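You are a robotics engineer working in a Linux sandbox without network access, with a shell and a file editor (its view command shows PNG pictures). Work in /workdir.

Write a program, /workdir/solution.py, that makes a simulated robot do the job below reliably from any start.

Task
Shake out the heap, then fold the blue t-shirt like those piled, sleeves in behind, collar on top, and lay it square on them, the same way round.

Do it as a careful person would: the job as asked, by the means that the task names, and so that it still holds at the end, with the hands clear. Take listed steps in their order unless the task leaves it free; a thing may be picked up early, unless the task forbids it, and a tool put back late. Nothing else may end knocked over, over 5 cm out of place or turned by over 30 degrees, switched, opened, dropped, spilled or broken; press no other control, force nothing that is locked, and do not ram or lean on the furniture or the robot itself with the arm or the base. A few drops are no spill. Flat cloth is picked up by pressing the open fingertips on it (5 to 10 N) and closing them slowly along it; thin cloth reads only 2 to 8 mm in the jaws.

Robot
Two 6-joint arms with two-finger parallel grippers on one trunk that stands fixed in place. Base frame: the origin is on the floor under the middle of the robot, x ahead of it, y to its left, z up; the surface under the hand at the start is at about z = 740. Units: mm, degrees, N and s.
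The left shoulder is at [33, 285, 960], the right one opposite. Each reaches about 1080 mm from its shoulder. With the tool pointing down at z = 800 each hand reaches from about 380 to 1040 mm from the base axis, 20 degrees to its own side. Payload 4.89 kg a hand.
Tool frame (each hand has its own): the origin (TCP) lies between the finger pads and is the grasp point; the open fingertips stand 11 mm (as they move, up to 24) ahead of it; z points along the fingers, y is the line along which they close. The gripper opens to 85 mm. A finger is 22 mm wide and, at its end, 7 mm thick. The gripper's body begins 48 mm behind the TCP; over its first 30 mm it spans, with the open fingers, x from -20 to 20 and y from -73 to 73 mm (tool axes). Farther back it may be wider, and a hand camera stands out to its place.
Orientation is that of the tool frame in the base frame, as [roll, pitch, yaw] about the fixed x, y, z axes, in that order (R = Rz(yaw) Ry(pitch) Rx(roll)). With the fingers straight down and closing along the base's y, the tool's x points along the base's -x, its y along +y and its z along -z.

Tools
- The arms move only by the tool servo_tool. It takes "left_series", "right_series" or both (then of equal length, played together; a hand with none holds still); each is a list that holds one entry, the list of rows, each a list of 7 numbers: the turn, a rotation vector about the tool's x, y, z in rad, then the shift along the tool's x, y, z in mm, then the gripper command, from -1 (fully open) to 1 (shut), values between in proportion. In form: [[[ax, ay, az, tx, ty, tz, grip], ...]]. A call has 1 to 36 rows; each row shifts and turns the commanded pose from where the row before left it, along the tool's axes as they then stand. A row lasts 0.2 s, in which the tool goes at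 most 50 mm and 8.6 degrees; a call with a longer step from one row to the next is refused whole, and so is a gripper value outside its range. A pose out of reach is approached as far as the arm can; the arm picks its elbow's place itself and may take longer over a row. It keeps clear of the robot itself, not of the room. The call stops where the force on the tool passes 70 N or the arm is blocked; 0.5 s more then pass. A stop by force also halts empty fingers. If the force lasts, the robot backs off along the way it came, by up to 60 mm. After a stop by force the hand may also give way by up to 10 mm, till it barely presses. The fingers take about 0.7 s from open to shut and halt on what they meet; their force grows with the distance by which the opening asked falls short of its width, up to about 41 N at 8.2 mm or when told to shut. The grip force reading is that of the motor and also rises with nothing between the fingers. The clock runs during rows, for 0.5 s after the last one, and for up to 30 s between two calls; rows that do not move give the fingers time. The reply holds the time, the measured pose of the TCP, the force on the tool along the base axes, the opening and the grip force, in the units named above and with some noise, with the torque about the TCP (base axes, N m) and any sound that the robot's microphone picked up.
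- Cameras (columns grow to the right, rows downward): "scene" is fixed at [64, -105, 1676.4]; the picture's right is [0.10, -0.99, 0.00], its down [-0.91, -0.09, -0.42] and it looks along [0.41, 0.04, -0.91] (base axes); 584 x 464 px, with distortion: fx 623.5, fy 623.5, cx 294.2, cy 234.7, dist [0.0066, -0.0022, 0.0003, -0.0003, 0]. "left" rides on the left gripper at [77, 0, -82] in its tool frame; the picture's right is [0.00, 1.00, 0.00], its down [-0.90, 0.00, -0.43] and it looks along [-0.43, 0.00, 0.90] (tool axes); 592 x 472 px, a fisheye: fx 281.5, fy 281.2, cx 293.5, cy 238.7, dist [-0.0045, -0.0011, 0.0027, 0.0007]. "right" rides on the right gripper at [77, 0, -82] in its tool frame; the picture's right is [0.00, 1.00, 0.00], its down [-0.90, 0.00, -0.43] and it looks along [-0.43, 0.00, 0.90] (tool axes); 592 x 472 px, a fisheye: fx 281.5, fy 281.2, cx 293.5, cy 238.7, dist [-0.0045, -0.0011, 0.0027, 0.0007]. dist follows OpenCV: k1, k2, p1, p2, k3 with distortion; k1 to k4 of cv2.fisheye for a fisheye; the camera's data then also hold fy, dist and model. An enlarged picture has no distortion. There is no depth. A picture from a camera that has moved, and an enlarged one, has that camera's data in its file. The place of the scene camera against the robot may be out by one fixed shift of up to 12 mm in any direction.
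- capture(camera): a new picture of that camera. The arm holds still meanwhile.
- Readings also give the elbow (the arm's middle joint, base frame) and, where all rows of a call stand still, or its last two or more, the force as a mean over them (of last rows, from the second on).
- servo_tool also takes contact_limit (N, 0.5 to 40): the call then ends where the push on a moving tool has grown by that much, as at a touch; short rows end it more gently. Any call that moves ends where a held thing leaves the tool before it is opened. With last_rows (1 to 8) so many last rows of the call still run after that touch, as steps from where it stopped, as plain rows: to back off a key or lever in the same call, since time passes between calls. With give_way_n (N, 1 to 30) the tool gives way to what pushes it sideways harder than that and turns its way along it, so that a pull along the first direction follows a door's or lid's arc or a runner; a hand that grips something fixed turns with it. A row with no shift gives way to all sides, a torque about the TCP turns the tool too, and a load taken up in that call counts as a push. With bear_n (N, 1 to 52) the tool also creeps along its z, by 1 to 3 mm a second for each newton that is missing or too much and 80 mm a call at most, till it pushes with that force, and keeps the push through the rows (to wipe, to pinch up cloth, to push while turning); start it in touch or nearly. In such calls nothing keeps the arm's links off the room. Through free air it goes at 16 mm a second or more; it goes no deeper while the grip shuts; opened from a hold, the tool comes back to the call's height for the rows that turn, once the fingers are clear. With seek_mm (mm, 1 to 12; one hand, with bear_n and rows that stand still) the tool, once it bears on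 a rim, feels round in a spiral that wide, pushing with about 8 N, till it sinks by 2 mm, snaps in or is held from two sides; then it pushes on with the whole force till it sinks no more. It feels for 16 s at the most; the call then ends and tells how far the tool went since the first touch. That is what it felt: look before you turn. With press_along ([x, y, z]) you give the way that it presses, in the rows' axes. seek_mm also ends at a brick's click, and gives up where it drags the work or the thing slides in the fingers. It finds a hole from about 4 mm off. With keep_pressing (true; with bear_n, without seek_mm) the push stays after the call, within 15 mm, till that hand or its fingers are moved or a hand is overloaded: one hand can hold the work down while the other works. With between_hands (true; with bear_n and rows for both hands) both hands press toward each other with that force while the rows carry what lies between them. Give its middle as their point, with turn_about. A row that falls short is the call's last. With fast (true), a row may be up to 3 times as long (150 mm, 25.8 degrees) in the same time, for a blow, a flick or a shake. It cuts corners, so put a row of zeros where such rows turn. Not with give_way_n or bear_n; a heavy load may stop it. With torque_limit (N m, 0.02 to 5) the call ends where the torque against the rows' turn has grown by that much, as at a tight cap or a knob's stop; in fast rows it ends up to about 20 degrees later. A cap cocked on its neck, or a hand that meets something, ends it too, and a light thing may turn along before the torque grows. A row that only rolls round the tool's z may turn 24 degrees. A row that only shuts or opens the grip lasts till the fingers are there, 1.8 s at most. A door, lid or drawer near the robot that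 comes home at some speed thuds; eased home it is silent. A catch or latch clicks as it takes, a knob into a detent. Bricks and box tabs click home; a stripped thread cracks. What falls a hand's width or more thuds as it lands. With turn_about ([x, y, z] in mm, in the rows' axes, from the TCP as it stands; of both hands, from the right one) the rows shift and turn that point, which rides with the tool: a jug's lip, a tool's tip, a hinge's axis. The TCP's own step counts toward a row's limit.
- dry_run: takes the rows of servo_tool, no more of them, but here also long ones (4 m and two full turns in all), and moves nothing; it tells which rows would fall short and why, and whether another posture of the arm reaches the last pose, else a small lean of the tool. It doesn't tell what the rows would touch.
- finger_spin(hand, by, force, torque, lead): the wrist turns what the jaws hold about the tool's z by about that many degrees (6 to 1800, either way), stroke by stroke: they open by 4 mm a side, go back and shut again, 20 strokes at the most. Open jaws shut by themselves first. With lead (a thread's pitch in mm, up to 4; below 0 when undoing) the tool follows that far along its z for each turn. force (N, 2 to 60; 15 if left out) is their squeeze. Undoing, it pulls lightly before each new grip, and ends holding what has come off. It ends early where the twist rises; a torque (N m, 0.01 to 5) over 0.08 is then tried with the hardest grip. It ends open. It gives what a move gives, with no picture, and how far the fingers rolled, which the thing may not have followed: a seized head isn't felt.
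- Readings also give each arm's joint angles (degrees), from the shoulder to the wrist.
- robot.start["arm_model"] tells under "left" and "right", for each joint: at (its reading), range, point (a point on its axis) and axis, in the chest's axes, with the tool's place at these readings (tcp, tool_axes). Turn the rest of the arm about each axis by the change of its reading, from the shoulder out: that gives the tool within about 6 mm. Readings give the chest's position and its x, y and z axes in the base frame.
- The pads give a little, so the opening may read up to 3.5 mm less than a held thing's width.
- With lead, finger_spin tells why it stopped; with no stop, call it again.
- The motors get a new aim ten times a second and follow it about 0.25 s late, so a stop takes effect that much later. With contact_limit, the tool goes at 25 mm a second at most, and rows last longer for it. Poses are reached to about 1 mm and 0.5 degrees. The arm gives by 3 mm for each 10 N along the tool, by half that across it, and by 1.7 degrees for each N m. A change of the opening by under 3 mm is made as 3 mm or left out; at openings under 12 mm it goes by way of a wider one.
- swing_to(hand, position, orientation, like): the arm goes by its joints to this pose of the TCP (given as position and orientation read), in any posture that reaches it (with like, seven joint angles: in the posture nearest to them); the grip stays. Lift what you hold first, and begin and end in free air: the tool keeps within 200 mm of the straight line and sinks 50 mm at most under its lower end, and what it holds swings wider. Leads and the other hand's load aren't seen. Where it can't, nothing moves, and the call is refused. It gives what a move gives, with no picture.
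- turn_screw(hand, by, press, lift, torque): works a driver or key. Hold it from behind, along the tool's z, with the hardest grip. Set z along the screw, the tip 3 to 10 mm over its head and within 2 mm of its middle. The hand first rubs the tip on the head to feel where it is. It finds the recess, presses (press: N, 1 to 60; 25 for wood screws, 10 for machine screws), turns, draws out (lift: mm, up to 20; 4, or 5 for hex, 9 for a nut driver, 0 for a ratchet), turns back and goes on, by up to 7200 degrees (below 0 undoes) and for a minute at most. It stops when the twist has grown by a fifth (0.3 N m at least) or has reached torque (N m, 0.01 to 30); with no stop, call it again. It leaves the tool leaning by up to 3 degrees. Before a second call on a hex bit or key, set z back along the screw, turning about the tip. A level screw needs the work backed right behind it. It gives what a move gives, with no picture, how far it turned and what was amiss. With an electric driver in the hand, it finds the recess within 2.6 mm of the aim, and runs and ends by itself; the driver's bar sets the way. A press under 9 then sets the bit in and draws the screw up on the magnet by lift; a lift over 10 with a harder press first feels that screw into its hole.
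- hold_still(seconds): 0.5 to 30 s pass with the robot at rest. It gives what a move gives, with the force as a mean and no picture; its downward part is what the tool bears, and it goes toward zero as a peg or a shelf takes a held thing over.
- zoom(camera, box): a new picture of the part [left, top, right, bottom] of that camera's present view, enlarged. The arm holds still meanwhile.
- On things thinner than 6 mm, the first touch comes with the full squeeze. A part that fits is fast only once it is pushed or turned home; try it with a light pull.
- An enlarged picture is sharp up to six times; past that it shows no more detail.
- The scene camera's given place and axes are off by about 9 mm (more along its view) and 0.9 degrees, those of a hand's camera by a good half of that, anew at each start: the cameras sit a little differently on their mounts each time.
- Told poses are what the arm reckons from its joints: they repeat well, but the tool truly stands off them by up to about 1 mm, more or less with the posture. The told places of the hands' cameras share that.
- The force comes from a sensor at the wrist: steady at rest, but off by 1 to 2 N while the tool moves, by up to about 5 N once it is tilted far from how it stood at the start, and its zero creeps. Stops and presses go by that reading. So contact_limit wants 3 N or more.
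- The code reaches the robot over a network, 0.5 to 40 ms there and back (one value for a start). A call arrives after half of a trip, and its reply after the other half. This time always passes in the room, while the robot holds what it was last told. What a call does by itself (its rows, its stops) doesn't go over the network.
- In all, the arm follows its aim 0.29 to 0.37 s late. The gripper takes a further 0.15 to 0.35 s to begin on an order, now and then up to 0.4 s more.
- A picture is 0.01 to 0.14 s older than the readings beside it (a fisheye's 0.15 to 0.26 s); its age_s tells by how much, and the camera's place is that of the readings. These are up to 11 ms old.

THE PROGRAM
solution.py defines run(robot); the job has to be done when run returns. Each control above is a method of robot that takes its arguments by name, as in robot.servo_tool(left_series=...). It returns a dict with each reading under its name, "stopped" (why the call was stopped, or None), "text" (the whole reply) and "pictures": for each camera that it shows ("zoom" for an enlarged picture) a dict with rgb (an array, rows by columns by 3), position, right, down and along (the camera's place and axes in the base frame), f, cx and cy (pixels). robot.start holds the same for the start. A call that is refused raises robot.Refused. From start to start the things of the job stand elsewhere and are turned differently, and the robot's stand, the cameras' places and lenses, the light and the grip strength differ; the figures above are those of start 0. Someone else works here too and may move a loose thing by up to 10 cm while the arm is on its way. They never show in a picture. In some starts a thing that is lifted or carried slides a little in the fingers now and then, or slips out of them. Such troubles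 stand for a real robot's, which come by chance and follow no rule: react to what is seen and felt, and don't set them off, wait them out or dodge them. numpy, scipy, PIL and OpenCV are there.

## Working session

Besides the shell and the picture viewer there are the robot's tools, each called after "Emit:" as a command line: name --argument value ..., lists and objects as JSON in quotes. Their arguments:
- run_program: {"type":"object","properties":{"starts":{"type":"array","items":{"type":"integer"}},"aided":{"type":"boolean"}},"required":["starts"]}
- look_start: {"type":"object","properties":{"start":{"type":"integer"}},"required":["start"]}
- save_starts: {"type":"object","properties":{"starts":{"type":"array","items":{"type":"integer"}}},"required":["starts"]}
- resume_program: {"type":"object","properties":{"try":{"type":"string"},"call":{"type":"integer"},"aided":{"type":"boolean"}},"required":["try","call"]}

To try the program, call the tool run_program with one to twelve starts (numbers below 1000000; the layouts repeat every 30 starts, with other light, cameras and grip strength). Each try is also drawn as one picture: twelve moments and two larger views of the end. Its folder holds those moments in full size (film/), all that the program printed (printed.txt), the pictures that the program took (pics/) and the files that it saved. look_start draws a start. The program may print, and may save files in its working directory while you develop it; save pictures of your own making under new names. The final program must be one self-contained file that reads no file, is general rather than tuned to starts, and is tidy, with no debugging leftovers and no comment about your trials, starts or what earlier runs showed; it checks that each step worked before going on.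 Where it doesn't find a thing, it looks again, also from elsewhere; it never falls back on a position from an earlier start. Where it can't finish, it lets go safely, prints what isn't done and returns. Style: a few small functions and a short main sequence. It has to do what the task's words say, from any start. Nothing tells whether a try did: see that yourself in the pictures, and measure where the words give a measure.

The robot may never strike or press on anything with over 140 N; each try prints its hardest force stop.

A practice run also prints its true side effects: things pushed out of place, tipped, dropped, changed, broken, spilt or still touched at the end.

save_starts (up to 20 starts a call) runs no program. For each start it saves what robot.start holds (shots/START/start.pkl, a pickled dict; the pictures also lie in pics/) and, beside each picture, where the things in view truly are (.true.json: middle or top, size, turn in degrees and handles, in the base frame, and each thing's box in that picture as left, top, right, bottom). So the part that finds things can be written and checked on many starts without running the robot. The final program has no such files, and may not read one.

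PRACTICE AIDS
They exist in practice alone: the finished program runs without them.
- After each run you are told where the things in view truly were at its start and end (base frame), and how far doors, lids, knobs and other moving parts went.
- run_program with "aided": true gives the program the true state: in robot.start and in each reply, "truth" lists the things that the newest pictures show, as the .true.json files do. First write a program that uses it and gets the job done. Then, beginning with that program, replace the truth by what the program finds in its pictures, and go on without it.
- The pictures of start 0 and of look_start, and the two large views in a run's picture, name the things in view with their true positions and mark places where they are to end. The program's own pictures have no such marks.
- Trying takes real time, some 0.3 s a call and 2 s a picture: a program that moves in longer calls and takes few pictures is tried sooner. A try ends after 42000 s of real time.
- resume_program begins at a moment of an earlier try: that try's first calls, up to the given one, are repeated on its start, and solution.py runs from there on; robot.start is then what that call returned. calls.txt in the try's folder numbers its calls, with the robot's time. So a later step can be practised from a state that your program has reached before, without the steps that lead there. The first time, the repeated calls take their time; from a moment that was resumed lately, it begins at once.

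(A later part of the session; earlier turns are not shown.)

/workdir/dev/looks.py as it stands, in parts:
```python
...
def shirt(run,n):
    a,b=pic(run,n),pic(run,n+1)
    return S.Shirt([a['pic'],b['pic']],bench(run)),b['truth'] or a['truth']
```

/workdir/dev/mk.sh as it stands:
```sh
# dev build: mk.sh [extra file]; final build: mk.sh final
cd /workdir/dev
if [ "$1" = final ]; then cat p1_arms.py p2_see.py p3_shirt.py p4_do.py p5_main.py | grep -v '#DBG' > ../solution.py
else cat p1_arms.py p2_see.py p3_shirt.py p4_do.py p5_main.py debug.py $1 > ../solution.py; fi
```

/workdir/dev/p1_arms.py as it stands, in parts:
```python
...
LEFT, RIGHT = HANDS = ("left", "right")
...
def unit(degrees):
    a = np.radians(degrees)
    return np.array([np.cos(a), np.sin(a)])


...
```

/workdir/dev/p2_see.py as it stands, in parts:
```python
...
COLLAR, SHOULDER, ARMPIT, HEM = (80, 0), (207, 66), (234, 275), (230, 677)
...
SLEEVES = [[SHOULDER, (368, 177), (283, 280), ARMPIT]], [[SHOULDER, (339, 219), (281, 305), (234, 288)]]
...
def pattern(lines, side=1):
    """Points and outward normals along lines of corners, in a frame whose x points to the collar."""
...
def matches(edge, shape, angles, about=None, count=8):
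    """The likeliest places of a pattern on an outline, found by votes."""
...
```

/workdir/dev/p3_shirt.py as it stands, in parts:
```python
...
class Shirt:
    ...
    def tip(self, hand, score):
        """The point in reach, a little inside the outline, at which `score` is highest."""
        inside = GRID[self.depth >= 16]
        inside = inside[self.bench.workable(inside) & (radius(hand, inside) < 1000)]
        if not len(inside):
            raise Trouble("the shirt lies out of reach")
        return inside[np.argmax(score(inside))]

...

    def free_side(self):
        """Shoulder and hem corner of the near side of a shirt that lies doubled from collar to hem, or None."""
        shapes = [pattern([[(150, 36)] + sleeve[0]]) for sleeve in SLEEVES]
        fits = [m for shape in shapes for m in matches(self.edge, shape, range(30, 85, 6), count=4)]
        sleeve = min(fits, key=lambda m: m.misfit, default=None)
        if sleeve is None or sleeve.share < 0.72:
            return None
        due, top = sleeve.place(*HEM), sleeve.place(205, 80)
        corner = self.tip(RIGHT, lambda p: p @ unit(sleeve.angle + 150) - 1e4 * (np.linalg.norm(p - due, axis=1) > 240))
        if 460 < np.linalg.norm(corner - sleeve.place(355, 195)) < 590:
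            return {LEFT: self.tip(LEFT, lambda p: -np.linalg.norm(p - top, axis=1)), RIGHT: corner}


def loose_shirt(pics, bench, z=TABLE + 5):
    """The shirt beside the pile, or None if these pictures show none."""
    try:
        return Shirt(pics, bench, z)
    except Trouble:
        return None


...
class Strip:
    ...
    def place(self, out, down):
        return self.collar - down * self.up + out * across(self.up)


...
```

```bash
cd /workdir; cat dev/p4_do.py
```

```text
# ---------------------------------------------------------------- handling

def look_poses(bench):
    """Both cameras look down on the free part of the table, each from its own end."""
    middle = (max(bench.near, 330) + bench.far) / 2 - 40
    y = bench.pile.left + 170
    return {LEFT: pose(LEFT, (min(middle, 780), bench.left - 210), TABLE + 340, -90),
            RIGHT: pose(RIGHT, (min(middle, farthest(RIGHT, y, 790)), y), TABLE + 340, 90),
            "grip": dict.fromkeys(HANDS, OPEN)}


def high_poses(x):
    """Both cameras look over the whole table."""
    return {h: pose(h, (x, 260 * SIDE[h]), TABLE + 460, 0) for h in HANDS} | {"grip": dict.fromkeys(HANDS, OPEN)}


def above(hand, xy, yaw):
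    """The pose that puts this hand's camera over xy."""
    return {hand: pose(hand, xy + CAMERA * unit(yaw), TABLE + 360, yaw)}


def calibrate(arms, hand, xy):
    """Find how the camera sits on its mount: its error changes sign when the hand makes half a turn."""
    plans = []
    for yaw in (90 * SIDE[hand], -90 * SIDE[hand]):
        arms.go(above(hand, xy, yaw))
        plans.append(plan([arms.picture(hand)], TABLE + 30))
    error = offset(*plans, xy) / 2
    note("mount", hand, error)  #DBG
    if np.abs(error).max() < 16:
        arms.mount[hand] += arms.tool(hand)[1].inv().apply([*error, 0])


def aside(bench):
    """The right hand out of the left one's way."""
    return {RIGHT: pose(RIGHT, (max(bench.pile.centre[0], 600), bench.pile.centre[1] - 80), TABLE + 380, 0)}


def survey(arms, x):
    """Find table, pile and shirt from high up, and calibrate the cameras on them."""
    arms.go(high_poses(x))
    pics = arms.pictures()
    bench = Bench(pics)
    arms.corner = np.array([bench.far, bench.left])
    heap = Shirt(pics, bench, TABLE + 55).points.mean(0)
    arms.go(aside(bench))
    calibrate(arms, LEFT, heap)
    arms.go({LEFT: look_poses(bench)[LEFT]})
    calibrate(arms, RIGHT, bench.pile.centre)
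    bench.pile = Pile(arms.picture(RIGHT), bench.pile.centre)
    arms.go(look_poses(bench))
    return bench


def let_go(arms, hands, slide, *after, rise=4):
    """Open a little, slide off the cloth, which brushes its edge flat, and rise."""
    ends = {h: (p[:2] + slide, p[2] + rise, p[3]) for h in hands for p in [arms.pose[h]]}
    arms.go({"grip": dict.fromkeys(hands, 30.0)}, dict(arms.poses(ends), step=25),
            arms.poses({h: (xy - slide / 3, z + 80, yaw) for h, (xy, z, yaw) in ends.items()}), *after)


def touch_height(p, opening):
    """How far above a surface this pose stands when its lowest fingertip touches."""
    x, y = np.abs(attitude(p).as_matrix()[2, :2])
    return 11 * x + opening / 2 * y - tips_back(opening)


def tips_back(opening):
    """How far the fingertips have drawn back at this opening."""
    return max(opening - 12, 0) ** 2 / 410


def press(arms, aims, force):
    """Feel for the surface under each aim; gives the poses that push on it with this force."""
    rest = {h: arms.force(h)[2] for h in aims}
    aims = {h: raised(p, -6 * GIVE) for h, p in aims.items()}
    feeling = list(aims)
    for _ in range(10):
        arms.go({h: aims[h] for h in feeling}, {}, {})
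        push = {h: arms.force(h)[2] - rest[h] for h in feeling}
        note("press", *[f"{h} {aims[h][2]:.1f} {push[h]:.1f}" for h in feeling])  #DBG
        aims |= {h: raised(aims[h], GIVE * (push[h] - force)) for h in feeling}
        feeling = [h for h in feeling if not 2.5 < push[h] < 2 * force]
        if not feeling:
            break
    return aims


def jaw_shift(p, opening, first, inward, ledge):
    """The shift of a pose that keeps its fingertips on a surface while the jaws go from `first` to this opening.

    The fingertip on the side of `inward` stays where it is, so that the cloth there is not dragged;
    the other one runs `ledge` lower."""
    jaws = unit(p[3] + 90)
    jaws *= 0.65 if inward is None else np.sign(jaws @ inward)
    heel = ledge / (max(opening, 30) + 7)
    return np.r_[jaws * (first - opening) / 2, -tips_back(opening) - heel * opening / 2, 0, jaws * np.degrees(heel)]


def pinch(arms, spots, z=TABLE + 2, bite=BITE, inward=None, ledge=0.0, least=THIN, meanwhile=()):
    """Press the open fingertips on the cloth at each hand's (xy, yaw) and close them along it.

    With a `ledge` the outer fingertip takes up the edge of the lowest layer too.
    A hand that holds no more than `least` tries again with a wider bite."""
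    spots = {h: (xy, level_yaw(h, xy, yaw)) for h, (xy, yaw) in spots.items()}

    def over(height):
        return arms.poses({h: (xy, z + height, yaw) for h, (xy, yaw) in spots.items()}, level=height < 60)

    def closing(p, opening):
        return jaw_shift(p, opening, bite, inward, ledge)

    for bite, height, force in ((bite, 100, 8), (min(bite + 14, 84), 30, 10), (min(bite + 24, 84), 30, 10)):
        arms.go(dict(over(height), grip=dict.fromkeys(spots, bite), **dict(meanwhile)), dict(over(14), step=70), {})
        aims = {h: raised(p + closing(p, bite), touch_height(p, 0)) for h, p in over(0).items()}
        pressed = {h: p - closing(p, bite) for h, p in press(arms, aims, force).items()}
        arms.go(*[{h: p + closing(p, opening) for h, p in pressed.items()} | {"grip": dict.fromkeys(spots, opening)}
                  for opening in (*np.linspace(bite, 13, int(bite / 6)), 0.0)], {})
        spots = {h: spot for h, spot in spots.items() if not arms.holds(h, least)}
        if not spots:
            return
    raise Trouble("the pinch took too little cloth")


def pinch_pair(arms, points, inward=None):
    """Pinch with both hands so that both ridges run along the line between them."""
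    line = (bearing(points[LEFT] - points[RIGHT]) + 90) % 360 - 90
    at_edge = points[LEFT][1] > arms.corner[1] - 100 and abs(line - 90) > 25
    pinch(arms, {LEFT: (points[LEFT], -90 if at_edge else line - 180), RIGHT: (points[RIGHT], line)}, inward=inward)
    return Hold(arms, {LEFT: -180, RIGHT: 0})


class Hold:
    """Both hands on the cloth: the line between them is carried about as one."""

    def __init__(self, arms, yaw=None):
        left, right = arms.pose[LEFT], arms.pose[RIGHT]
        self.centre, self.z = (left + right)[:2] / 2, (left + right)[2] / 2
        self.span, self.angle = np.linalg.norm((left - right)[:2]), (bearing(left - right) + 90) % 360 - 90
        self.arms, self.yaw = arms, yaw or {h: arms.pose[h][3] - self.angle for h in HANDS}

    def to(self, centre=None, z=None, step=90, **changes):
        """A leg to a new place."""
        vars(self).update(changes)
        self.centre = self.centre if centre is None else np.asarray(centre, float)
        self.z = self.z if z is None else z
        half = unit(self.angle) * self.span / 2
        places = {h: (self.centre + SIDE[h] * half, self.z, self.angle + self.yaw[h]) for h in HANDS}
        return dict(self.arms.poses(places), step=step)

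    def go(self, *legs):
        self.arms.go(*legs)
        if not all(self.arms.holds(h) for h in HANDS):
            raise Trouble("the cloth slipped from the fingers")

    def lift(self, centre, z, angle=90):
        start, turn = np.r_[self.centre, self.z + 50], angle - self.angle
        legs = [self.to(z=self.z + 50)]
        for share in (0.33, 0.67, 1):
            place = start + (np.r_[centre, z] - start) * [share, share, min(1, 1.25 * share)]
            legs.append(self.to(place[:2], place[2], angle=angle - turn * (1 - share)))
        return legs

    def pull(self):
        return (self.arms.force(RIGHT) - self.arms.force(LEFT))[:2] @ unit(self.angle) / 2

    def stretch(self, most):
        """Draw the hands apart until the cloth between them is taut."""
        slack = self.pull()
        while self.span < most and self.pull() - slack < TAUT:
            step = 35 if self.pull() - slack < 0.6 else 15
            self.go(self.to(self.centre - unit(self.angle) * step / 2, span=self.span + step))
            note("stretch", self.span, self.pull(), slack)  #DBG

    def shake(self):
        z = self.z
        return [self.to(z=z + rise, step=130) for rise in (110, 0, 110, 0)]


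def berth(bench, span):
    """The y of a hold's middle and its span, so that it fits between the pile and the table's end."""
    first, last = bench.pile.left + 55, bench.left - 20
    span = min(span, last - first)
    return first + np.clip((last - first - span - 45) * 0.6, 0, 30) + span / 2, span


def trail(arms, bench, way):
    """Shake what the left hand holds and draw it out over the table, to the far left (way 1) or back (-1)."""
    if way > 0:
        start = max(bench.near + 170, 450), bench.pile.left + 170
        end = min(bench.far - 110, 930), bench.left - 120
    else:
        start = min(bench.far - 130, farthest(LEFT, bench.left - 120, 815)), bench.left - 120
        end = max(bench.near + 55, 380), bench.pile.left + 70
    start, end, held = np.r_[start, TABLE + 800], np.r_[end, TABLE + 18], arms.pose[LEFT]
    course = bearing(way * (end - start))
    yaw = course - 180 * (abs(held[3] - course) > 90)

    def through(a, b, shares, yaws):
        return [arms.poses({LEFT: (p[:2], p[2], np.interp(s, (0, 1), yaws))}) for s in shares for p in [a + (b - a) * s]]

    rise = through(held[:3] + [0, 0, 60], start, (0, 0.35, 0.7, 1), (held[3], yaw))
    shake = [{LEFT: raised(rise[-1][LEFT], -drop), "step": 130} for drop in (260, 0, 260, 0, 0, 0)]
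    arms.go(*rise, *shake)
    if not arms.holds(LEFT):
        raise Trouble("the cloth slipped from the fingers")
    arms.go(*through(start, end, (0.3, 0.6, 0.9, 1), (yaw, yaw)))
    let_go(arms, [LEFT], 15 * way * unit(course), {LEFT: look_poses(bench)[LEFT]} if way < 0 else {}, look_poses(bench))


def shake_heap(arms, bench, shirt):
    """Take the top of the heap in the left hand and shake it out."""
    xy = shirt.middle()
    yaw = heading(LEFT, xy)
    for height in (84, 50):
        arms.go({LEFT: pose(LEFT, xy, TABLE + height + 100, yaw), "grip": {LEFT: 58.0}} | aside(bench),
                {LEFT: pose(LEFT, xy, TABLE + height, yaw), "step": 50}, {"grip": {LEFT: 0.0}})
        if arms.holds(LEFT):
            break
    else:
        pinch(arms, {LEFT: (xy, yaw)}, TABLE + 10)
    trail(arms, bench, 1)


def shake_by_tip(arms, bench, shirt, way):
    """Take the tip that lies farthest along `way` in the left hand and shake the shirt out by it."""
    xy = shirt.tip(LEFT, lambda p: p @ way)
    yaw = -90 if xy[1] > bench.left - 100 else (bearing(xy - shirt.points.mean(0)) + 120) % 180 - 120
    note("tip", xy, yaw)  #DBG
    pinch(arms, {LEFT: (xy, yaw)}, meanwhile=aside(bench))
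    trail(arms, bench, -1)


def spread(arms, bench, hold, start, end, slant):
    """Lift what both hands hold, stretch and shake it, and lay it flat moving from x = start to x = end.

    The left hand keeps `slant` farther out than the right."""
    way, angle = np.sign(end - start), bearing([slant, 650])
    y, hold.span = berth(bench, hold.span - (30 if way > 0 else 0))
    hold.go(*hold.lift((min(start, farthest(RIGHT, bench.pile.left + 170, 930)), y), TABLE + DROP, angle))
    hold.stretch(780)
    taut, middle = hold.span, hold.centre
    y, span = berth(bench, taut * unit(angle)[1])
    slope = min(DROP, abs(end - start) / 1.06 + 16)
    hold.go(hold.to(middle + 45 * unit(angle), span=taut - 90), *hold.shake(), hold.to(middle, span=taut),
            *hold.shake()[:2], hold.to((start, y), span=span / unit(angle)[1], step=45), hold.to(),
            hold.to(z=TABLE + slope, step=45), hold.to((end - way * 45, y), TABLE + 58, step=65),
            hold.to((end, y), TABLE + 16, step=35))
    let_go(arms, HANDS, np.array([22 * way, 0]), look_poses(bench))


def spread_by_ends(arms, bench, shirt, ways):
    """Spread the shirt by the tips that lie farthest along each hand's way; they end at the far edge."""
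    ends = {h: shirt.tip(h, lambda p: p @ ways[h]) for h in HANDS}
    note("ends", ends)  #DBG
    right = min(bench.far - 112, farthest(RIGHT, bench.pile.left + 60, 965))
    left = min(bench.far - 112, farthest(LEFT, bench.left - 30, 1000), right + 130)
    end = (left + right) / 2
    spread(arms, bench, pinch_pair(arms, ends), max(end - DROP - 50, 320 + left - end), end, left - right)


def reachable(bench, points):
    return all(p is not None and bench.workable(p) and radius(h, p) < 1005 for h, p in points.items())


def spread_by_side(arms, bench, points, slant=0, inward=None):
    """Spread the shirt by a shoulder and the hem, so that this side ends folded at the near edge."""
    note("side", points, slant)  #DBG
    end = max(bench.near + 48 + slant / 2, 350 - slant / 4)
    start = min(bench.far - 55 - slant / 2, farthest(RIGHT, bench.pile.left + 85, 990) + slant / 2, end + DROP + 30)
    spread(arms, bench, pinch_pair(arms, points, inward), start, end, slant)


def fold_far_side(arms, bench, flank, crease):
    """Turn the far side of the face-down shirt over onto its back."""
    yaw = bearing(crease[0] - crease[1])
    out, yaws = unit(yaw - 90), {LEFT: yaw - 180, RIGHT: yaw}
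    points = {LEFT: flank.sleeve(), RIGHT: flank.hem_corner()}
    note("far side", points)  #DBG
    pinch(arms, {h: (points[h], yaws[h]) for h in HANDS}, inward=-out)
    start = {h: arms.pose[h] for h in HANDS}
    flap = {h: (p[:2] - crease[0]) @ out - WIDTH + ROLL for h, p in start.items()}
    arms.go(*[dict(arms.poses({h: (p[:2] - out * share * 2 * flap[h], TABLE + 15 + rise * flap[h],
                                   p[3] + share * (yaws[h] - p[3])) for h, p in start.items()}), step=40)
              for share, rise in ((0.03, 0.1), (0.25, 0.48), (0.5, 0.8), (0.8, 0.42), (1, 0))])
    let_go(arms, HANDS, -55 * out, look_poses(bench), rise=-2)


def fold_in_half(arms, bench, strip):
    """Draw the strip within reach by its hem and turn its lower half over onto the upper."""
    up, side = strip.up, strip.widths[1] / 2 - 30
    points = {h: strip.shirt.last_cloth(strip.place(-SIDE[h] * side, strip.length - 80), -up, 17) for h in HANDS}
    note("half", points)  #DBG
    pinch(arms, {h: (p, bearing(up) - 90) for h, p in points.items()}, TABLE + 3, 46, up, ledge=2.5, least=3.4)
    hold, collar = Hold(arms), strip.collar
    held = (collar - hold.centre) @ up
    hang = held - LENGTH - ROLL
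    limit = ARM_BASE[RIGHT][1] + np.sqrt(max(880 ** 2 - (collar[0] - side - ARM_BASE[RIGHT][0]) ** 2, 0))
    collar = collar - up * max(collar[1] - max(min(limit, 320), bench.pile.left + LENGTH + 45), 0)
    hold.go(hold.to(z=hold.z + 45, span=hold.span + 6, step=45),
            hold.to(collar - up * (LENGTH + 150), TABLE + hang, step=70), hold.to(collar - up * LENGTH, step=70), {})
    note("collar due", collar, "held", held, "hang", hang)  #DBG
    collar = Shirt(arms.pictures(), bench).neck(collar - up * 200, up)
    note("collar seen", collar)  #DBG
    end = collar - up * (LENGTH - hang - 4)
    hold.go(hold.to(end - up * (hang - 50), TABLE + hang - 45, step=45), hold.to(end - up * 40, TABLE + 65, step=45),
            hold.to(end, TABLE + 18, step=30))
    clear = {RIGHT: pose(RIGHT, end + across(up) * side - up * 190, TABLE + 200, 20)}
    let_go(arms, HANDS, 55 * up, clear, look_poses(bench), rise=-5)


def close_look(arms, bench, xy):
    """Measure the pile and the packet at xy, each from straight above."""
    arms.go(above(RIGHT, bench.pile.centre, -90), above(LEFT, xy + [0, 50], -90))
    bench.pile = Pile(arms.picture(RIGHT), bench.pile.centre)
    return Packet(arms.picture(LEFT), bench)


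def pinch_packet(arms, packet):
    """Pinch the shoulders of the face-down packet together with the hem that lies on them."""
    inner, side = np.clip(packet.hem + 12, 72, 104), min(packet.widths[0], WIDTH + 10) / 2 - 24
    bite = min(inner - 6, 84)
    points = {h: packet.place(-SIDE[h] * side, inner - bite / 2) for h in HANDS}
    note("pins", points, "hem", packet.hem, "inner", inner, "bite", bite)  #DBG
    arms.go({LEFT: pose(LEFT, points[LEFT] + [40, 40], TABLE + 250, -20)})
    pinch(arms, {h: (p, bearing(packet.up) - 90) for h, p in points.items()}, TABLE + 7, bite, -packet.up, 7.0, 6.0)
    snap(arms, "pinched", HANDS)  #DBG
    return Hold(arms)


def lay_on_pile(arms, bench, packet):
    """Lift the packet by its collar end and draw it face up over the pile's near edge onto the pile.

    A short packet stops short of the far edge, so that its top half can be drawn out afterwards."""
    pile, hold = bench.pile, pinch_packet(arms, packet)
    note("pile", pile.centre, pile.angle, pile.length, pile.width)  #DBG
    up, (down, leftward) = unit(pile.angle), turned(packet.collar - hold.centre, -bearing(packet.up))
    angle = pile.angle + 90 - np.degrees(np.arcsin(unit(hold.angle) @ packet.up))
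    fold, hang = pile.centre - up * pile.length / 2 + across(up) * leftward, packet.length - down
    start = fold - up * np.clip(fold[0] - hold.span / 2 * up[1] - 215, 30, 70)
    short = np.clip(1.5 * (LENGTH - packet.length), 0, 24) - 10
    end, z = fold + up * (pile.length - short - down), pile.top + hang
    hold.go(hold.to(z=hold.z + 40, step=40, span=hold.span + 4), hold.to(hold.centre - packet.up * 170, z - 15, step=70),
            *hold.lift(start, z + 45, angle)[1:], hold.to(), hold.to())
    hold.go(hold.to(z=z - 27, step=25), hold.to(fold + up * 10, z - 33, step=28),
            hold.to(end - up * 65, pile.top + 66, step=45), hold.to(end, pile.top + 34, step=19),
            hold.to(z=pile.top + 24))
    snap(arms, "landed", HANDS)  #DBG
    ends = arms.poses({h: (within(h, p[:2] + up * (down + 20), 1036), pile.top + 16, p[3]) for h, p in arms.pose.items()})
    arms.go({"grip": dict.fromkeys(HANDS, 30.0)},
            dict({h: raised(p, touch_height(p, 30)) for h, p in ends.items()}, step=20))
    arms.go(arms.poses({h: (p[:2], pile.top + 110, p[3]) for h, p in arms.pose.items()}),
            hold.to(end - up * 60, pile.top + 220) | {"grip": dict.fromkeys(HANDS, OPEN)},
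            {LEFT: look_poses(bench)[LEFT]}, above(RIGHT, pile.centre, -90))
    return Top(arms.picture(RIGHT), pile)


def stroke(arms, pile, path):
    """Feel for the shirt on the pile at the first (pose, opening) of the right hand's path, and follow the path on it."""
    first, opening = path[0]
    arms.go({RIGHT: raised(first, 90), "grip": {RIGHT: opening}}, {RIGHT: raised(first, 18), "step": 65}, {})
    rest = arms.force(RIGHT)[2]
    press(arms, {RIGHT: first}, 7)
    rise = arms.measured(RIGHT)[2] - first[2] + 1.5 * GIVE * (arms.force(RIGHT)[2] - rest - 5)
    note("stroke", first, "rise", rise)  #DBG
    arms.go(*[{RIGHT: raised(p, rise), "grip": {RIGHT: opening}, "step": 12} for p, opening in path], {})
    snap(arms, "stroked", (RIGHT,))  #DBG
    arms.go({RIGHT: raised(arms.pose[RIGHT], 25), "step": 25}, {RIGHT: raised(arms.pose[RIGHT], 90)},
            above(RIGHT, pile.centre, -90) | {"grip": {RIGHT: OPEN}})
    return Top(arms.picture(RIGHT), pile)


def uncurl(arms, top, side):
    """Open the fingers behind a side of the collar that has turned over: one holds the cloth, one flips the collar."""
    xy, up = top.place(72, side * 80), unit(top.angle)
    p = pose(RIGHT, xy + 36 * up, top.pile.top + 13, level_yaw(RIGHT, xy + 36 * up, top.angle - 90), level=True)
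    p = raised(p, touch_height(p, 0))
    return stroke(arms, top.pile, [(p + jaw_shift(p, gap, OPEN, -up, -2), gap) for gap in np.linspace(13, OPEN, 9)])


def draw_out(arms, top, hem, distance):
    """Press the open fingertips on the collar, just clear of the hem under it, and draw it forward."""
    start, up = top.place(PRINT - np.clip(hem - 10, 40, 62), 0), unit(top.angle)
    yaw = level_yaw(RIGHT, start + distance * up, top.angle)
    ends = [pose(RIGHT, start + d * up, top.pile.top + z, yaw, level=True) for d, z in ((0, 9), (distance, 7))]
    return stroke(arms, top.pile, [(raised(p, touch_height(p, OPEN)), OPEN) for p in ends])


def smooth(arms, top, packet):
    """Lay the collar flat where it has turned over, and draw the top half out to the pile's far edge."""
    for side in (1, -1, 1, -1):
        if top.in_place(60) and top.curl(side) > CURLED:
            top = uncurl(arms, top, side)
    for allowed, more in ((-6, np.clip(LENGTH - packet.length, 5, 16)), (17, 0)):
        if top.in_place(60) and top.flat() and top.short > allowed:
            top = draw_out(arms, top, packet.hem, np.clip(top.short + more, 10, 22))
    return top


def take_off_pile(arms, bench, shift):
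    """Pinch the shirt that lies on the pile, `shift` from its middle, and draw it out over the table."""
    xy = np.maximum(bench.pile.centre + turned(shift, bench.pile.angle), [510, -np.inf])
    arms.go({RIGHT: pose(RIGHT, (max(xy[0] - 100, 480), xy[1] - 330), TABLE + 380, 0)})
    pinch(arms, {LEFT: (xy, heading(LEFT, xy))}, bench.pile.top + 4)
    trail(arms, bench, 1)


def put_down(arms, bench):
    """After trouble: lay down whatever is still held, over the free part of the table, and go back to look."""
    held = [h for h in HANDS if arms.holds(h) and arms.pose[h][2] > TABLE + 40]
    free = [h for h in HANDS if h not in held]
    if free:
        arms.go({"grip": dict.fromkeys(free, 40.0)},
                arms.poses({h: (p[:2], max(p[2], TABLE + 150), p[3]) for h in free for p in [arms.pose[h]]}))
    if held == [LEFT]:
        arms.go(aside(bench))
        return trail(arms, bench, 1)
    if held:
        y = bench.pile.left + 130
        apart = np.linalg.norm((arms.pose[LEFT] - arms.pose[RIGHT])[:2]) if LEFT in held else np.inf
        ys = {RIGHT: y, LEFT: min(y + apart, bench.left - 100)}
        x = max(bench.near + 150, 450)
        arms.go(arms.poses({h: ((x, ys[h]), TABLE + 480, -90 * SIDE[h]) for h in HANDS}),
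                arms.poses({h: ((min(x + 330, 880), ys[h]), TABLE + 20, -90 * SIDE[h]) for h in held}))
        return let_go(arms, held, np.array([15, 0]), look_poses(bench))
    arms.go(look_poses(bench))
```

```bash
cd /workdir; cat dev/p5_main.py; cat dev/debug.py; cat dev/t13.py; cat dev/t26.py; cat dev/mall.sh; cat dev/looks.py; cat dev/st.py
```

```text
# ---------------------------------------------------------------- choosing the next step

def finish(arms, bench, shirt):
    """Lay the packet on the pile and see whether it lies square there; None if it is not neat enough to go there."""
    packet, step = close_look(arms, bench, shirt.points.mean(0)), None
    tell_strip(packet); note("neat", packet.neat(LENGTH - 7))  #DBG
    if packet.neat(LENGTH - 7) and packet.hem < 103:
        top = smooth(arms, lay_on_pile(arms, bench, packet), packet)
        snap(arms, "end", ("scene",))  #DBG
        step = "pile" if top.neat() and not loose_shirt(arms.pictures(), bench, bench.pile.top) else "astray"
        for p in (above(RIGHT, bench.pile.centre, 90), {RIGHT: pose(RIGHT, bench.pile.centre + [90, -200], TABLE + 170, 90)}):  #DBG
            arms.go(p); snap(arms, "turned", (RIGHT,))  #DBG
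    arms.go(look_poses(bench))
    return step


def fold_strip(arms, bench, shirt):
    """Fold the strip in half if it is neat, else let its far side fall open again; None if it is no strip."""
    strip = Strip(shirt)
    tell_strip(strip); note("neat", strip.neat(HEM[1] + 8))  #DBG
    if strip.neat(HEM[1] + 8):
        fold_in_half(arms, bench, strip)
        return "half"
    if strip.length > 600:
        spread_by_side(arms, bench, {h: shirt.tip(h, lambda p: p @ [-1, SIDE[h]]) for h in HANDS})
        return "near side"


def fold_side(arms, bench, flank, last):
    """The step for a shirt that lies flat with its collar to the left; None if it is out of reach."""
    face_up = flank.lettering > 200
    if last == "near side" and not face_up and flank.sleeve() is not None:
        crease = flank.crease()
        if crease is not None and reachable(bench, {RIGHT: flank.hem_corner()}):
            fold_far_side(arms, bench, flank, crease)
            return "far side"
    shoulder, hem = (WIDTH / 2 - 3, WIDTH / 2 - 12) if face_up else (176, 140)
    points = {LEFT: flank.shoulder(shoulder), RIGHT: flank.hem(hem)}
    if reachable(bench, points):
        spread_by_side(arms, bench, points, 0, -flank.out)
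        return "near side" if face_up else "side"


def spread_by_flank(arms, bench, shirt, done):
    """The step for a shirt of which a shoulder can be made out; None if there is none."""
    flanks = [f for f in shirt.flanks() if f.score > 0.69]
    tell(shirt)  #DBG
    if flanks and flanks[0].up @ unit(105) < 0:
        shake_by_tip(arms, bench, shirt, -flanks[0].up - [0.3, 0])
        return "tip"
    flanks = [f for f in flanks if f.up @ unit(105) > 0]
    for f in flanks:
        if f.side == -1 and f.square() and f.up[1] > 0.85 and (step := fold_side(arms, bench, f, done[-1])):
            return step
    choices = [({LEFT: f.shoulder(out), RIGHT: f.hem_corner()}, 54) for out in (160, 125) for f in flanks]
    for points, slant in choices + [(shirt.free_side() if done[-1] == "ends" else None, 0)]:
        if points and reachable(bench, points):
            spread_by_side(arms, bench, points, slant)
            return "side"


def open_out(arms, bench, shirt, done):
    """The step for a shirt in no known shape: it is shaken out by its tips."""
    (axis, extent), last = shirt.axis(), done[-1]
    stuck = done[-3:] == ["ends"] * 3 or done[-6:] == ["side"] * 6
    if last == "tip" and (extent > 520 or done[-2:] == ["tip"] * 2):
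        spread_by_ends(arms, bench, shirt, {LEFT: axis, RIGHT: -axis})
        return "ends"
    if last in ("ends", "side") and extent > 620 and shirt.area > 160000 and not stuck:
        way = 1 if last == "ends" else -1
        spread_by_ends(arms, bench, shirt, {LEFT: unit(90 + 24 * way), RIGHT: unit(-90 + 25 * way)})
        return "ends"
    shake_by_tip(arms, bench, shirt, axis if last == "tip" else unit(195) if done.count("tip") % 3 == 2 else -axis)
    return "tip"


def begin(arms, bench, pics, done):
    """Shake the shirt out from wherever it lies; it is looked for from high up too."""
    heap = loose_shirt(pics, bench, TABLE + 55)
    if not heap:
        arms.go(high_poses(VIEWS[len(done) % 3]))
        heap = loose_shirt(arms.pictures(), bench, TABLE + 55)
    if heap:
        shake_heap(arms, bench, heap)
    elif "half" in done:
        take_off_pile(arms, bench, ((-60, 70), (40, 70), (-60, 0))[len(done) % 3])
    else:
        raise Trouble("the shirt is not in view")
    return "heap"


def advance(arms, bench, done):
    """Look at the shirt and do what its state calls for. Gives the name of that step."""
    pics, last = arms.pictures(), done[-1]
    shirt = loose_shirt(pics, bench)
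    note("=== look", done, *(("extent", shirt.axis()[1], "area", len(shirt.points) * 4) if shirt else ()))  #DBG
    if not shirt or shirt.axis()[1] < 360 or last in ("survey", "astray", "trouble"):
        return begin(arms, bench, pics, done)
    if last == "half":
        return finish(arms, bench, shirt) or begin(arms, bench, pics, done)
    return (last == "far side" and fold_strip(arms, bench, shirt)
            or done[-6:] != ["side"] * 6 and spread_by_flank(arms, bench, shirt, done)
            or open_out(arms, bench, shirt, done))


def recover(arms, bench):
    for _ in range(3):
        try:
            return put_down(arms, bench)
        except Trouble as why:
            print("While letting go:", why)
            note("TROUBLE2", why)  #DBG


def run(robot):
    robot, t0 = Logged(robot), time.time()  #DBG
    arms, bench, done, troubles = Arms(robot), None, ["survey"], 0
    for steps_left in range(STEPS, 0, -1):
        if done[-1] == "pile" or troubles == 5 or done[-1] == "astray" and steps_left < 9:
            break
        if time.time() - t0 > LIMIT + (3500 if done[-1] in ("near side", "far side", "half") else 0) or done[-1] == "astray" and not REDO:  #DBG
            snap(arms, "timeout", HANDS); break  #DBG
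        try:
            bench = bench or survey(arms, VIEWS[troubles % 3])
            note(bench.near, bench.far, bench.left, bench.pile.centre, bench.pile.angle, bench.pile.left)  #DBG
            done.append(advance(arms, bench, done))
            troubles = 0
        except Trouble as why:
            print("Looking again:", why)
            note("TROUBLE", why); snap(arms, "trouble", ("scene",))  #DBG
            troubles += 1
            if bench:
                done += ["trouble"] * (troubles > 1)
                recover(arms, bench)
    note("finished", done, time.time() - t0)  #DBG
    print("Steps:", ", ".join(done))
    print({"pile": "The shirt lies folded on the pile.",
           "astray": "Not done: the shirt is folded, but it does not lie square on the pile."}
          .get(done[-1], "Not done: the shirt is not folded and laid on the pile."))


import pickle, time
np.set_printoptions(precision=1, suppress=True, linewidth=200)
def note(*a):
    with open('log.txt', 'a') as f: print(*[round(float(x), 2) if isinstance(x, (float, np.floating)) else x for x in a], file=f)
def snap(arms, tag, cams=('scene', 'right')):
    note('snap', tag)
    for c in cams: arms.picture(c)
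class Logged:
    def __init__(s, robot):
        s.r, s.start, s.Refused, s.n, s.t = robot, robot.start, robot.Refused, 0, robot.start.get('time', 0); s.t0 = time.time()
    def servo_tool(s, **k):
        t = time.time(); r = s.r.servo_tool(**k); s.n += 1
        n = len(next(v for a, v in k.items() if 'series' in a)[0])
        note(f"#{s.n} rows {n}{' bear' if 'bear_n' in k else ''} t={r['time']:.1f} (+{r['time']-s.t:.1f}) real {time.time()-t:.0f}",
             *[f"|{h[0]} {np.round(r[h+'_position']).astype(int)} F{np.array(r[h+'_force'])} w{r[h+'_grip_width']:.1f}" for h in HANDS if h+'_series' in k], r['stopped'] or '')
        if True: open('texts.txt', 'a').write(f"#{s.n}\n{r['text']}\n")
        s.t = r['time']; return r
    def keep(s, r, c):
        s.n += 1; tr = [t for t in r.get('truth') or [] if 'works' in t['name']]
        if type(s.r).__name__ != 'Mock':
            pickle.dump(dict(pic=r['pictures'][c], truth=tr[0] if tr else None, time=r.get('time')), open(f'c{s.n:03d}_{c}.pkl', 'wb'))
        note(f'#{s.n} cap {c}', *([np.array(tr[0]['own_corners']).astype(int).tolist(), tr[0]['neck'], tr[0]['lies_open']] if tr and c == 'right' else []))
        return r
    def capture(s, camera): return s.keep(s.r.capture(camera=camera), camera)
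    def zoom(s, **k): return s.keep(s.r.zoom(**k), 'zoom')
    def __getattr__(s, k): return getattr(s.r, k)
def tell(shirt):
    fl = shirt.flanks()
    for f in fl: note('flank', f.side, 'score', f.score, 'share', f.match.share, f.match.origin, f.match.angle, 'corner', f.corner and f.corner.share, f.square(), 'letters', f.lettering)
    return fl
def tell_strip(s):
    note('strip', s.collar, bearing(s.up), 'len', s.length, 'w', s.widths, 'bulge', s.bulge, 'skew', s.skew, 'letters', len(s.shirt.lettering) * 4)
LIMIT, REDO = 7500, False
# decisions of the present code on old looks
import sys,os,time,re; sys.path[:0]=['/workdir','/workdir/dev']; os.chdir('/tmp/w')
import solution as S, numpy as np, looks as L
S.note=lambda *a: a[0] in('crease','neat','strip') and print('      ',*[round(float(x),2) if isinstance(x,(float,np.floating)) else x for x in a])
def stub(name):
    def f(arms,bench,*a,**k):
        print('   ->',name,[ {h:np.round(p) for h,p in x.items()} if isinstance(x,dict) else (np.round(x,1) if isinstance(x,np.ndarray) else (x.middle(),len(x.points)*4) if isinstance(x,S.Shirt) else type(x).__name__) for x in a])
    return f
for n in 'shake_heap shake_by_tip spread_by_ends spread_by_side fold_far_side fold_in_half lay_on_pile take_off_pile'.split(): setattr(S,n,stub(n))
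S.snap=lambda *a,**k:None
class A:
    def __init__(s,run,n): s.p={'left':L.pic(run,n)['pic'],'right':L.pic(run,n+1)['pic']}
    def picture(s,h): return s.p[h]
    def pictures(s): return list(s.p.values())
    def go(s,*a): pass
for run,n,last in L.looks(sys.argv[1]):
    log=open(f'/workdir/runs/{run}/log.txt').read()
    done=eval(re.search(rf'#{n+1} cap right.*\n=== look (\[.*?\])',log)[1]); fin=eval(re.search(r'finished (\[.*?\])',log)[1])
    print(run,n,done[-1:],'   old:',fin[len(done):][:1])
    if done[:1]!=['survey']: done=['survey']+done
    if done[-1]=='half': continue
    try: print('   =',S.advance(A(run,n),L.bench(run),done))
    except S.Trouble as e: print('  TROUBLE',e)
# sleeve fits on looks after "ends"
import sys,os,re; sys.path[:0]=['/workdir','/workdir/dev']; os.chdir('/tmp')
import solution as S, numpy as np, looks as L, cv2
from show import tile,label
from tv import topview
S.note=lambda *a:0
ims=[]
for pat in sys.argv[1:]:
  for run,n,last in L.looks(pat):
    if last!='ends': continue
    b=L.bench(run); sh=S.Shirt([L.pic(run,n)['pic'],L.pic(run,n+1)['pic']],b)
    fl=sh.flanks(); shapes=[S.pattern([[(150,36)]+s[0]]) for s in S.SLEEVES]
    fits=[m for s in shapes for m in S.matches(sh.edge,s,range(90,150,6),count=4)]; m=min(fits,key=lambda m:m.misfit)
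    due,top=m.place(*S.HEM),m.place(205,80)
    c=sh.tip('right',lambda p:p@S.unit(m.angle+150)-1e4*(np.linalg.norm(p-due,axis=1)>240))
    old=sh.free_side()
    print(run,n,'flank',round(fl[0].score,2),fl[0].side,round(fl[0].match.angle),'old',old is not None,'| share',round(m.share,2),round(m.misfit,1),round(m.angle),'dist',round(np.linalg.norm(c-m.place(355,195))),'due',round(np.linalg.norm(c-due)),sh.area)
    if fl[0].score<=0.69:
        x1,y1=int(b.far)+20,int(b.left)+20; im=topview(run,[n,n+1],(x1-720,x1),(y1-900,y1),745,2.4)
        for p,col in((top,(0,255,255)),(c,(0,255,0)),(m.origin,(255,255,255))): cv2.circle(im,(int((y1-p[1])/2.4),int((x1-p[0])/2.4)),5,col,2)
        cv2.putText(im,f'{run[:3]}_{run[9:]} {m.share:.2f} {old is not None}',(50,20),0,0.55,(0,0,255),2); ims.append(im)
tile(ims,5)
cd /workdir; w=$1; shift
(python dev/m9.py $w $(seq 0 14) > /tmp/a.txt 2>&1 &  python dev/m9.py $w $(seq 15 29) > /tmp/b.txt 2>&1; wait); cat /tmp/a.txt /tmp/b.txt | grep -v -e '^   ->' -e '^   sides' -e '^   pile' -e '^  heap' -e '^  tip' -e '^  ends' | awk '/^==/{h=$0;next} /^ flank/{f=$0;next} {if(h)print h; h=""; print f, $0}' | cut -c1-230
# all saved looks (left+right picture pairs from the look poses) with bench and truth
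import sys,re,glob,pickle; sys.path[:0]=['/workdir','/workdir/dev']
import solution as S, numpy as np
def pic(run,n): return pickle.load(open(glob.glob(f'/workdir/runs/{run}/c{int(n):03d}_*.pkl')[0],'rb'))
_b={}
def bench(run):
    if run not in _b:
        try: _b[run]=S.Bench([pic(run,2)['pic'],pic(run,3)['pic']])
        except Exception: _b[run]=pickle.load(open(f'/workdir/dev/cache/bench{int(run.split("start")[1])%30}.pkl','rb'))
    return _b[run]
def looks(pat):
    for d in sorted(glob.glob(f'/workdir/runs/{pat}')):
        run=d.split('/')[-1]; L=open(d+'/log.txt').read().split('\n')
        for i,l in enumerate(L):
            m=re.match(r'#(\d+) cap left',l)
            if m and 'cap right' in L[i+1] and L[i+2].startswith('==='):
                t=re.findall(r"'(\w+)'",L[i+2]); yield run,int(m[1]),t[-1] if t else 'start'
def shirt(run,n):
    a,b=pic(run,n),pic(run,n+1)
    return S.Shirt([a['pic'],b['pic']],bench(run)),b['truth'] or a['truth']
# all looks of tries as rows of top views: st.py res run_start[:from:to] ...
import sys,re; sys.path.insert(0,'/workdir/dev')
from show import *
from tv import topview
res=float(sys.argv[1]); rows=[]
for arg in sys.argv[2:]:
    run,*r=arg.split(':'); L=open(f'/workdir/runs/{run}/log.txt').read().split('\n')
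    near,far,left=map(float,[l for l in L if re.match(r'\d',l)][0].split()[:3]); row=[]
    looks=[]
    for i,l in enumerate(L):
        m=re.match(r'#(\d+) cap left',l)
        if m and 'cap right' in L[i+1] and (L[i+2].startswith('===') or L[i-1].startswith('snap')):
            t=re.findall(r"'(\w+)'",L[i+2]) if L[i+2].startswith('===') else [L[i-1][5:]]
            looks.append((int(m[1]),t[-1] if t else 'start'))
    for n,t in looks[slice(*map(int,r)) if r else slice(1,None)]:
        im=topview(run,[n,n+1],(int(far)-700,int(far)+20),(int(left)-880,int(left)+20),745,res)
        cv2.putText(im,f'{run[-2:]} {t}',(45,20),0,0.55,(0,0,255),2); row.append(im)
    rows.append(row)
n=max(map(len,rows)); n=min(n,int(1900/rows[0][0].shape[1])); ims=[]
for r in rows: ims+=r+[r[0]*0]*(-len(r)%n)
tile(ims,n)
```

```bash
cd /workdir; python - <<'E'
import re
p='dev/p3_shirt.py'; s=open(p).read()
a=s.index('    def free_side(self):'); b=s.index('\n\ndef loose_shirt')
s=s[:a]+'''    def near_side(self, angles):
        """Shoulder and hem corner of the near side, found by its sleeve with the collar at these bearings, or None."""
        shapes = [pattern([[(150, 36)] + sleeve[0]]) for sleeve in SLEEVES]
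        fits = [m for shape in shapes for m in matches(self.edge, shape, angles, count=4)]
        sleeve = min(fits, key=lambda m: m.misfit, default=None)
        if sleeve is None or sleeve.share < 0.72:
            return None
        due, top = sleeve.place(*HEM), sleeve.place(205, 80)
        corner = self.tip(RIGHT, lambda p: p @ unit(sleeve.angle + 150) - 1e4 * (np.linalg.norm(p - due, axis=1) > 240))
        if 460 < np.linalg.norm(corner - sleeve.place(355, 195)) < 590:
            return {LEFT: self.tip(LEFT, lambda p: -np.linalg.norm(p - top, axis=1)), RIGHT: corner}
'''+s[b:]
open(p,'w').write(s)
p='dev/p5_main.py'; s=open(p).read()
s=s.replace('''    for points, slant in choices + [(shirt.free_side() if done[-1] == "ends" else None, 0)]:
''','''    if done[-1] == "ends":
        choices += [(shirt.near_side(range(30, 85, 6)), 0), (shirt.near_side(range(90, 150, 6)), 54)]
    for points, slant in choices:
''')
open(p,'w').write(s)
E
sh dev/mk.sh; mkdir -p /tmp/w; time python dev/t13.py '031*' 2>&1 | grep -A3 "\['ends'\]" | cut -c1-200
```

```text
031_start114 30 ['tip']    old: ['ends']
   -> spread_by_ends [(array([588., 128.]), 134128), {'left': array([0., 1.], dtype=float32), 'right': array([-0., -1.], dtype=float32)}]
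   = ends
031_start114 42 ['ends']    old: ['side']
   -> spread_by_side [{'left': array([690., 412.]), 'right': array([ 424., -102.])}, 'int']
   = side
031_start114 51 ['side']    old: ['near side']
--
031_start118 30 ['tip']    old: ['ends']
   -> spread_by_ends [(array([578., 146.]), 126780), {'left': array([1., 1.], dtype=float32), 'right': array([-1., -1.], dtype=float32)}]
   = ends
031_start118 40 ['ends']    old: ['ends']
   -> spread_by_side [{'left': array([534., 360.]), 'right': array([ 792., -162.])}, 'int']
   = side
031_start118 50 ['ends']    old: ['side']
   -> spread_by_side [{'left': array([558., 358.]), 'right': array([ 736., -100.])}, 'int']
   = side
031_start118 60 ['side']    old: ['side']
--
031_start62 30 ['tip']    old: ['ends']
   -> spread_by_ends [(array([696., 244.]), 135760), {'left': array([1., 1.], dtype=float32), 'right': array([-1., -1.], dtype=float32)}]
   = ends
031_start62 40 ['ends']    old: ['side']
   -> spread_by_side [{'left': array([599., 335.]), 'right': array([ 996., -128.])}, 'int']
   = side
031_start62 51 ['side']    old: ['side']
--
031_start67 30 ['tip']    old: ['ends']
   -> spread_by_ends [(array([622., 174.]), 139076), {'left': array([1., 1.], dtype=float32), 'right': array([-1., -1.], dtype=float32)}]
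   = ends
031_start67 41 ['ends']    old: ['ends']
   -> spread_by_side [{'left': array([466., 322.]), 'right': array([ 780., -170.])}, 'int']
   = side
031_start67 52 ['ends']    old: ['tip']
   -> spread_by_side [{'left': array([518., 316.]), 'right': array([ 790., -180.])}, 'int']
   = side
031_start67 61 ['tip']    old: ['ends']
   -> spread_by_ends [(array([600., 174.]), 127048), {'left': array([1., 1.], dtype=float32), 'right': array([-1., -1.], dtype=float32)}]
   = ends
031_start67 73 ['ends']    old: ['ends']
   -> spread_by_side [{'left': array([778., 540.]), 'right': array([478.,  16.])}, 'int']
   = side
031_start67 86 ['ends']    old: ['tip']
   -> spread_by_side [{'left': array([554., 318.]), 'right': array([ 786., -192.])}, 'int']
   = side
031_start67 94 ['tip']    old: ['ends']
   -> spread_by_ends [(array([608., 200.]), 106324), {'left': array([1., 1.], dtype=float32), 'right': array([-1., -1.], dtype=float32)}]
   = ends
031_start67 106 ['ends']    old: ['ends']
   -> spread_by_side [{'left': array([398., 261.]), 'right': array([ 788., -186.])}, 'int']
   = side
031_start67 114 ['ends']    old: ['ends']
   -> spread_by_side [{'left': array([404., 232.]), 'right': array([ 772., -186.])}, 'int']
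   = side
031_start70 16 ['survey']    old: ['heap']
--
031_start70 30 ['tip']    old: ['ends']
   -> spread_by_ends [(array([694., 306.]), 127592), {'left': array([1., 1.], dtype=float32), 'right': array([-1., -1.], dtype=float32)}]
   = ends
031_start70 44 ['ends']    old: ['side']
   -> spread_by_side [{'left': array([569., 432.]), 'right': array([940., -32.])}, 'int']
   = side
031_start70 54 ['side']    old: ['side']
--
031_start80 30 ['tip']    old: ['ends']
   -> spread_by_ends [(array([628., 124.]), 132760), {'left': array([1., 1.], dtype=float32), 'right': array([-1., -1.], dtype=float32)}]
   = ends
031_start80 40 ['ends']    old: ['side']
   -> spread_by_side [{'left': array([478., 242.]), 'right': array([ 906., -184.])}, 'int']
   = side
031_start80 50 ['side']    old: ['side']
real	0m26.767s
user	0m27.436s
sys	0m0.421s
```

```bash
cd /workdir; sed -i 's/^LIMIT, REDO = .*/LIMIT, REDO = 9500, True/' dev/debug.py; sh dev/mk.sh; time sh dev/mall.sh hf
```

```text
== 0 248.0 894.0 566.0 -227
    !!! ['lay_on_pile'] {'near': (14, (48, 7, 8))}
    !!! ['lay_on_pile'] {'near': (2, (45, 7, 8))}
== 14 444.0 1150.0 804.0 27
    !!! ['lay_on_pile', 'pinch_packet', 'pinch', 'pinch', '<lambda>'] {'near': (0, (50, 8, 2))}
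    !!! ['lay_on_pile', 'pinch_packet', 'pinch', 'pinch'] {'near': (10, (40, 8, 2))}
== 24 240.0 902.0 474.0 -255
    !!! ['lay_on_pile'] {'near': (14, (46, 7, 8))}
    !!! ['lay_on_pile'] {'near': (2, (37, 7, 8))}
== 26 270.0 888.0 468.0 -358
    !!! ['lay_on_pile'] {'near': (2, (36, 7, 8))}
real	1m19.468s
user	2m32.314s
sys	0m0.398s
```

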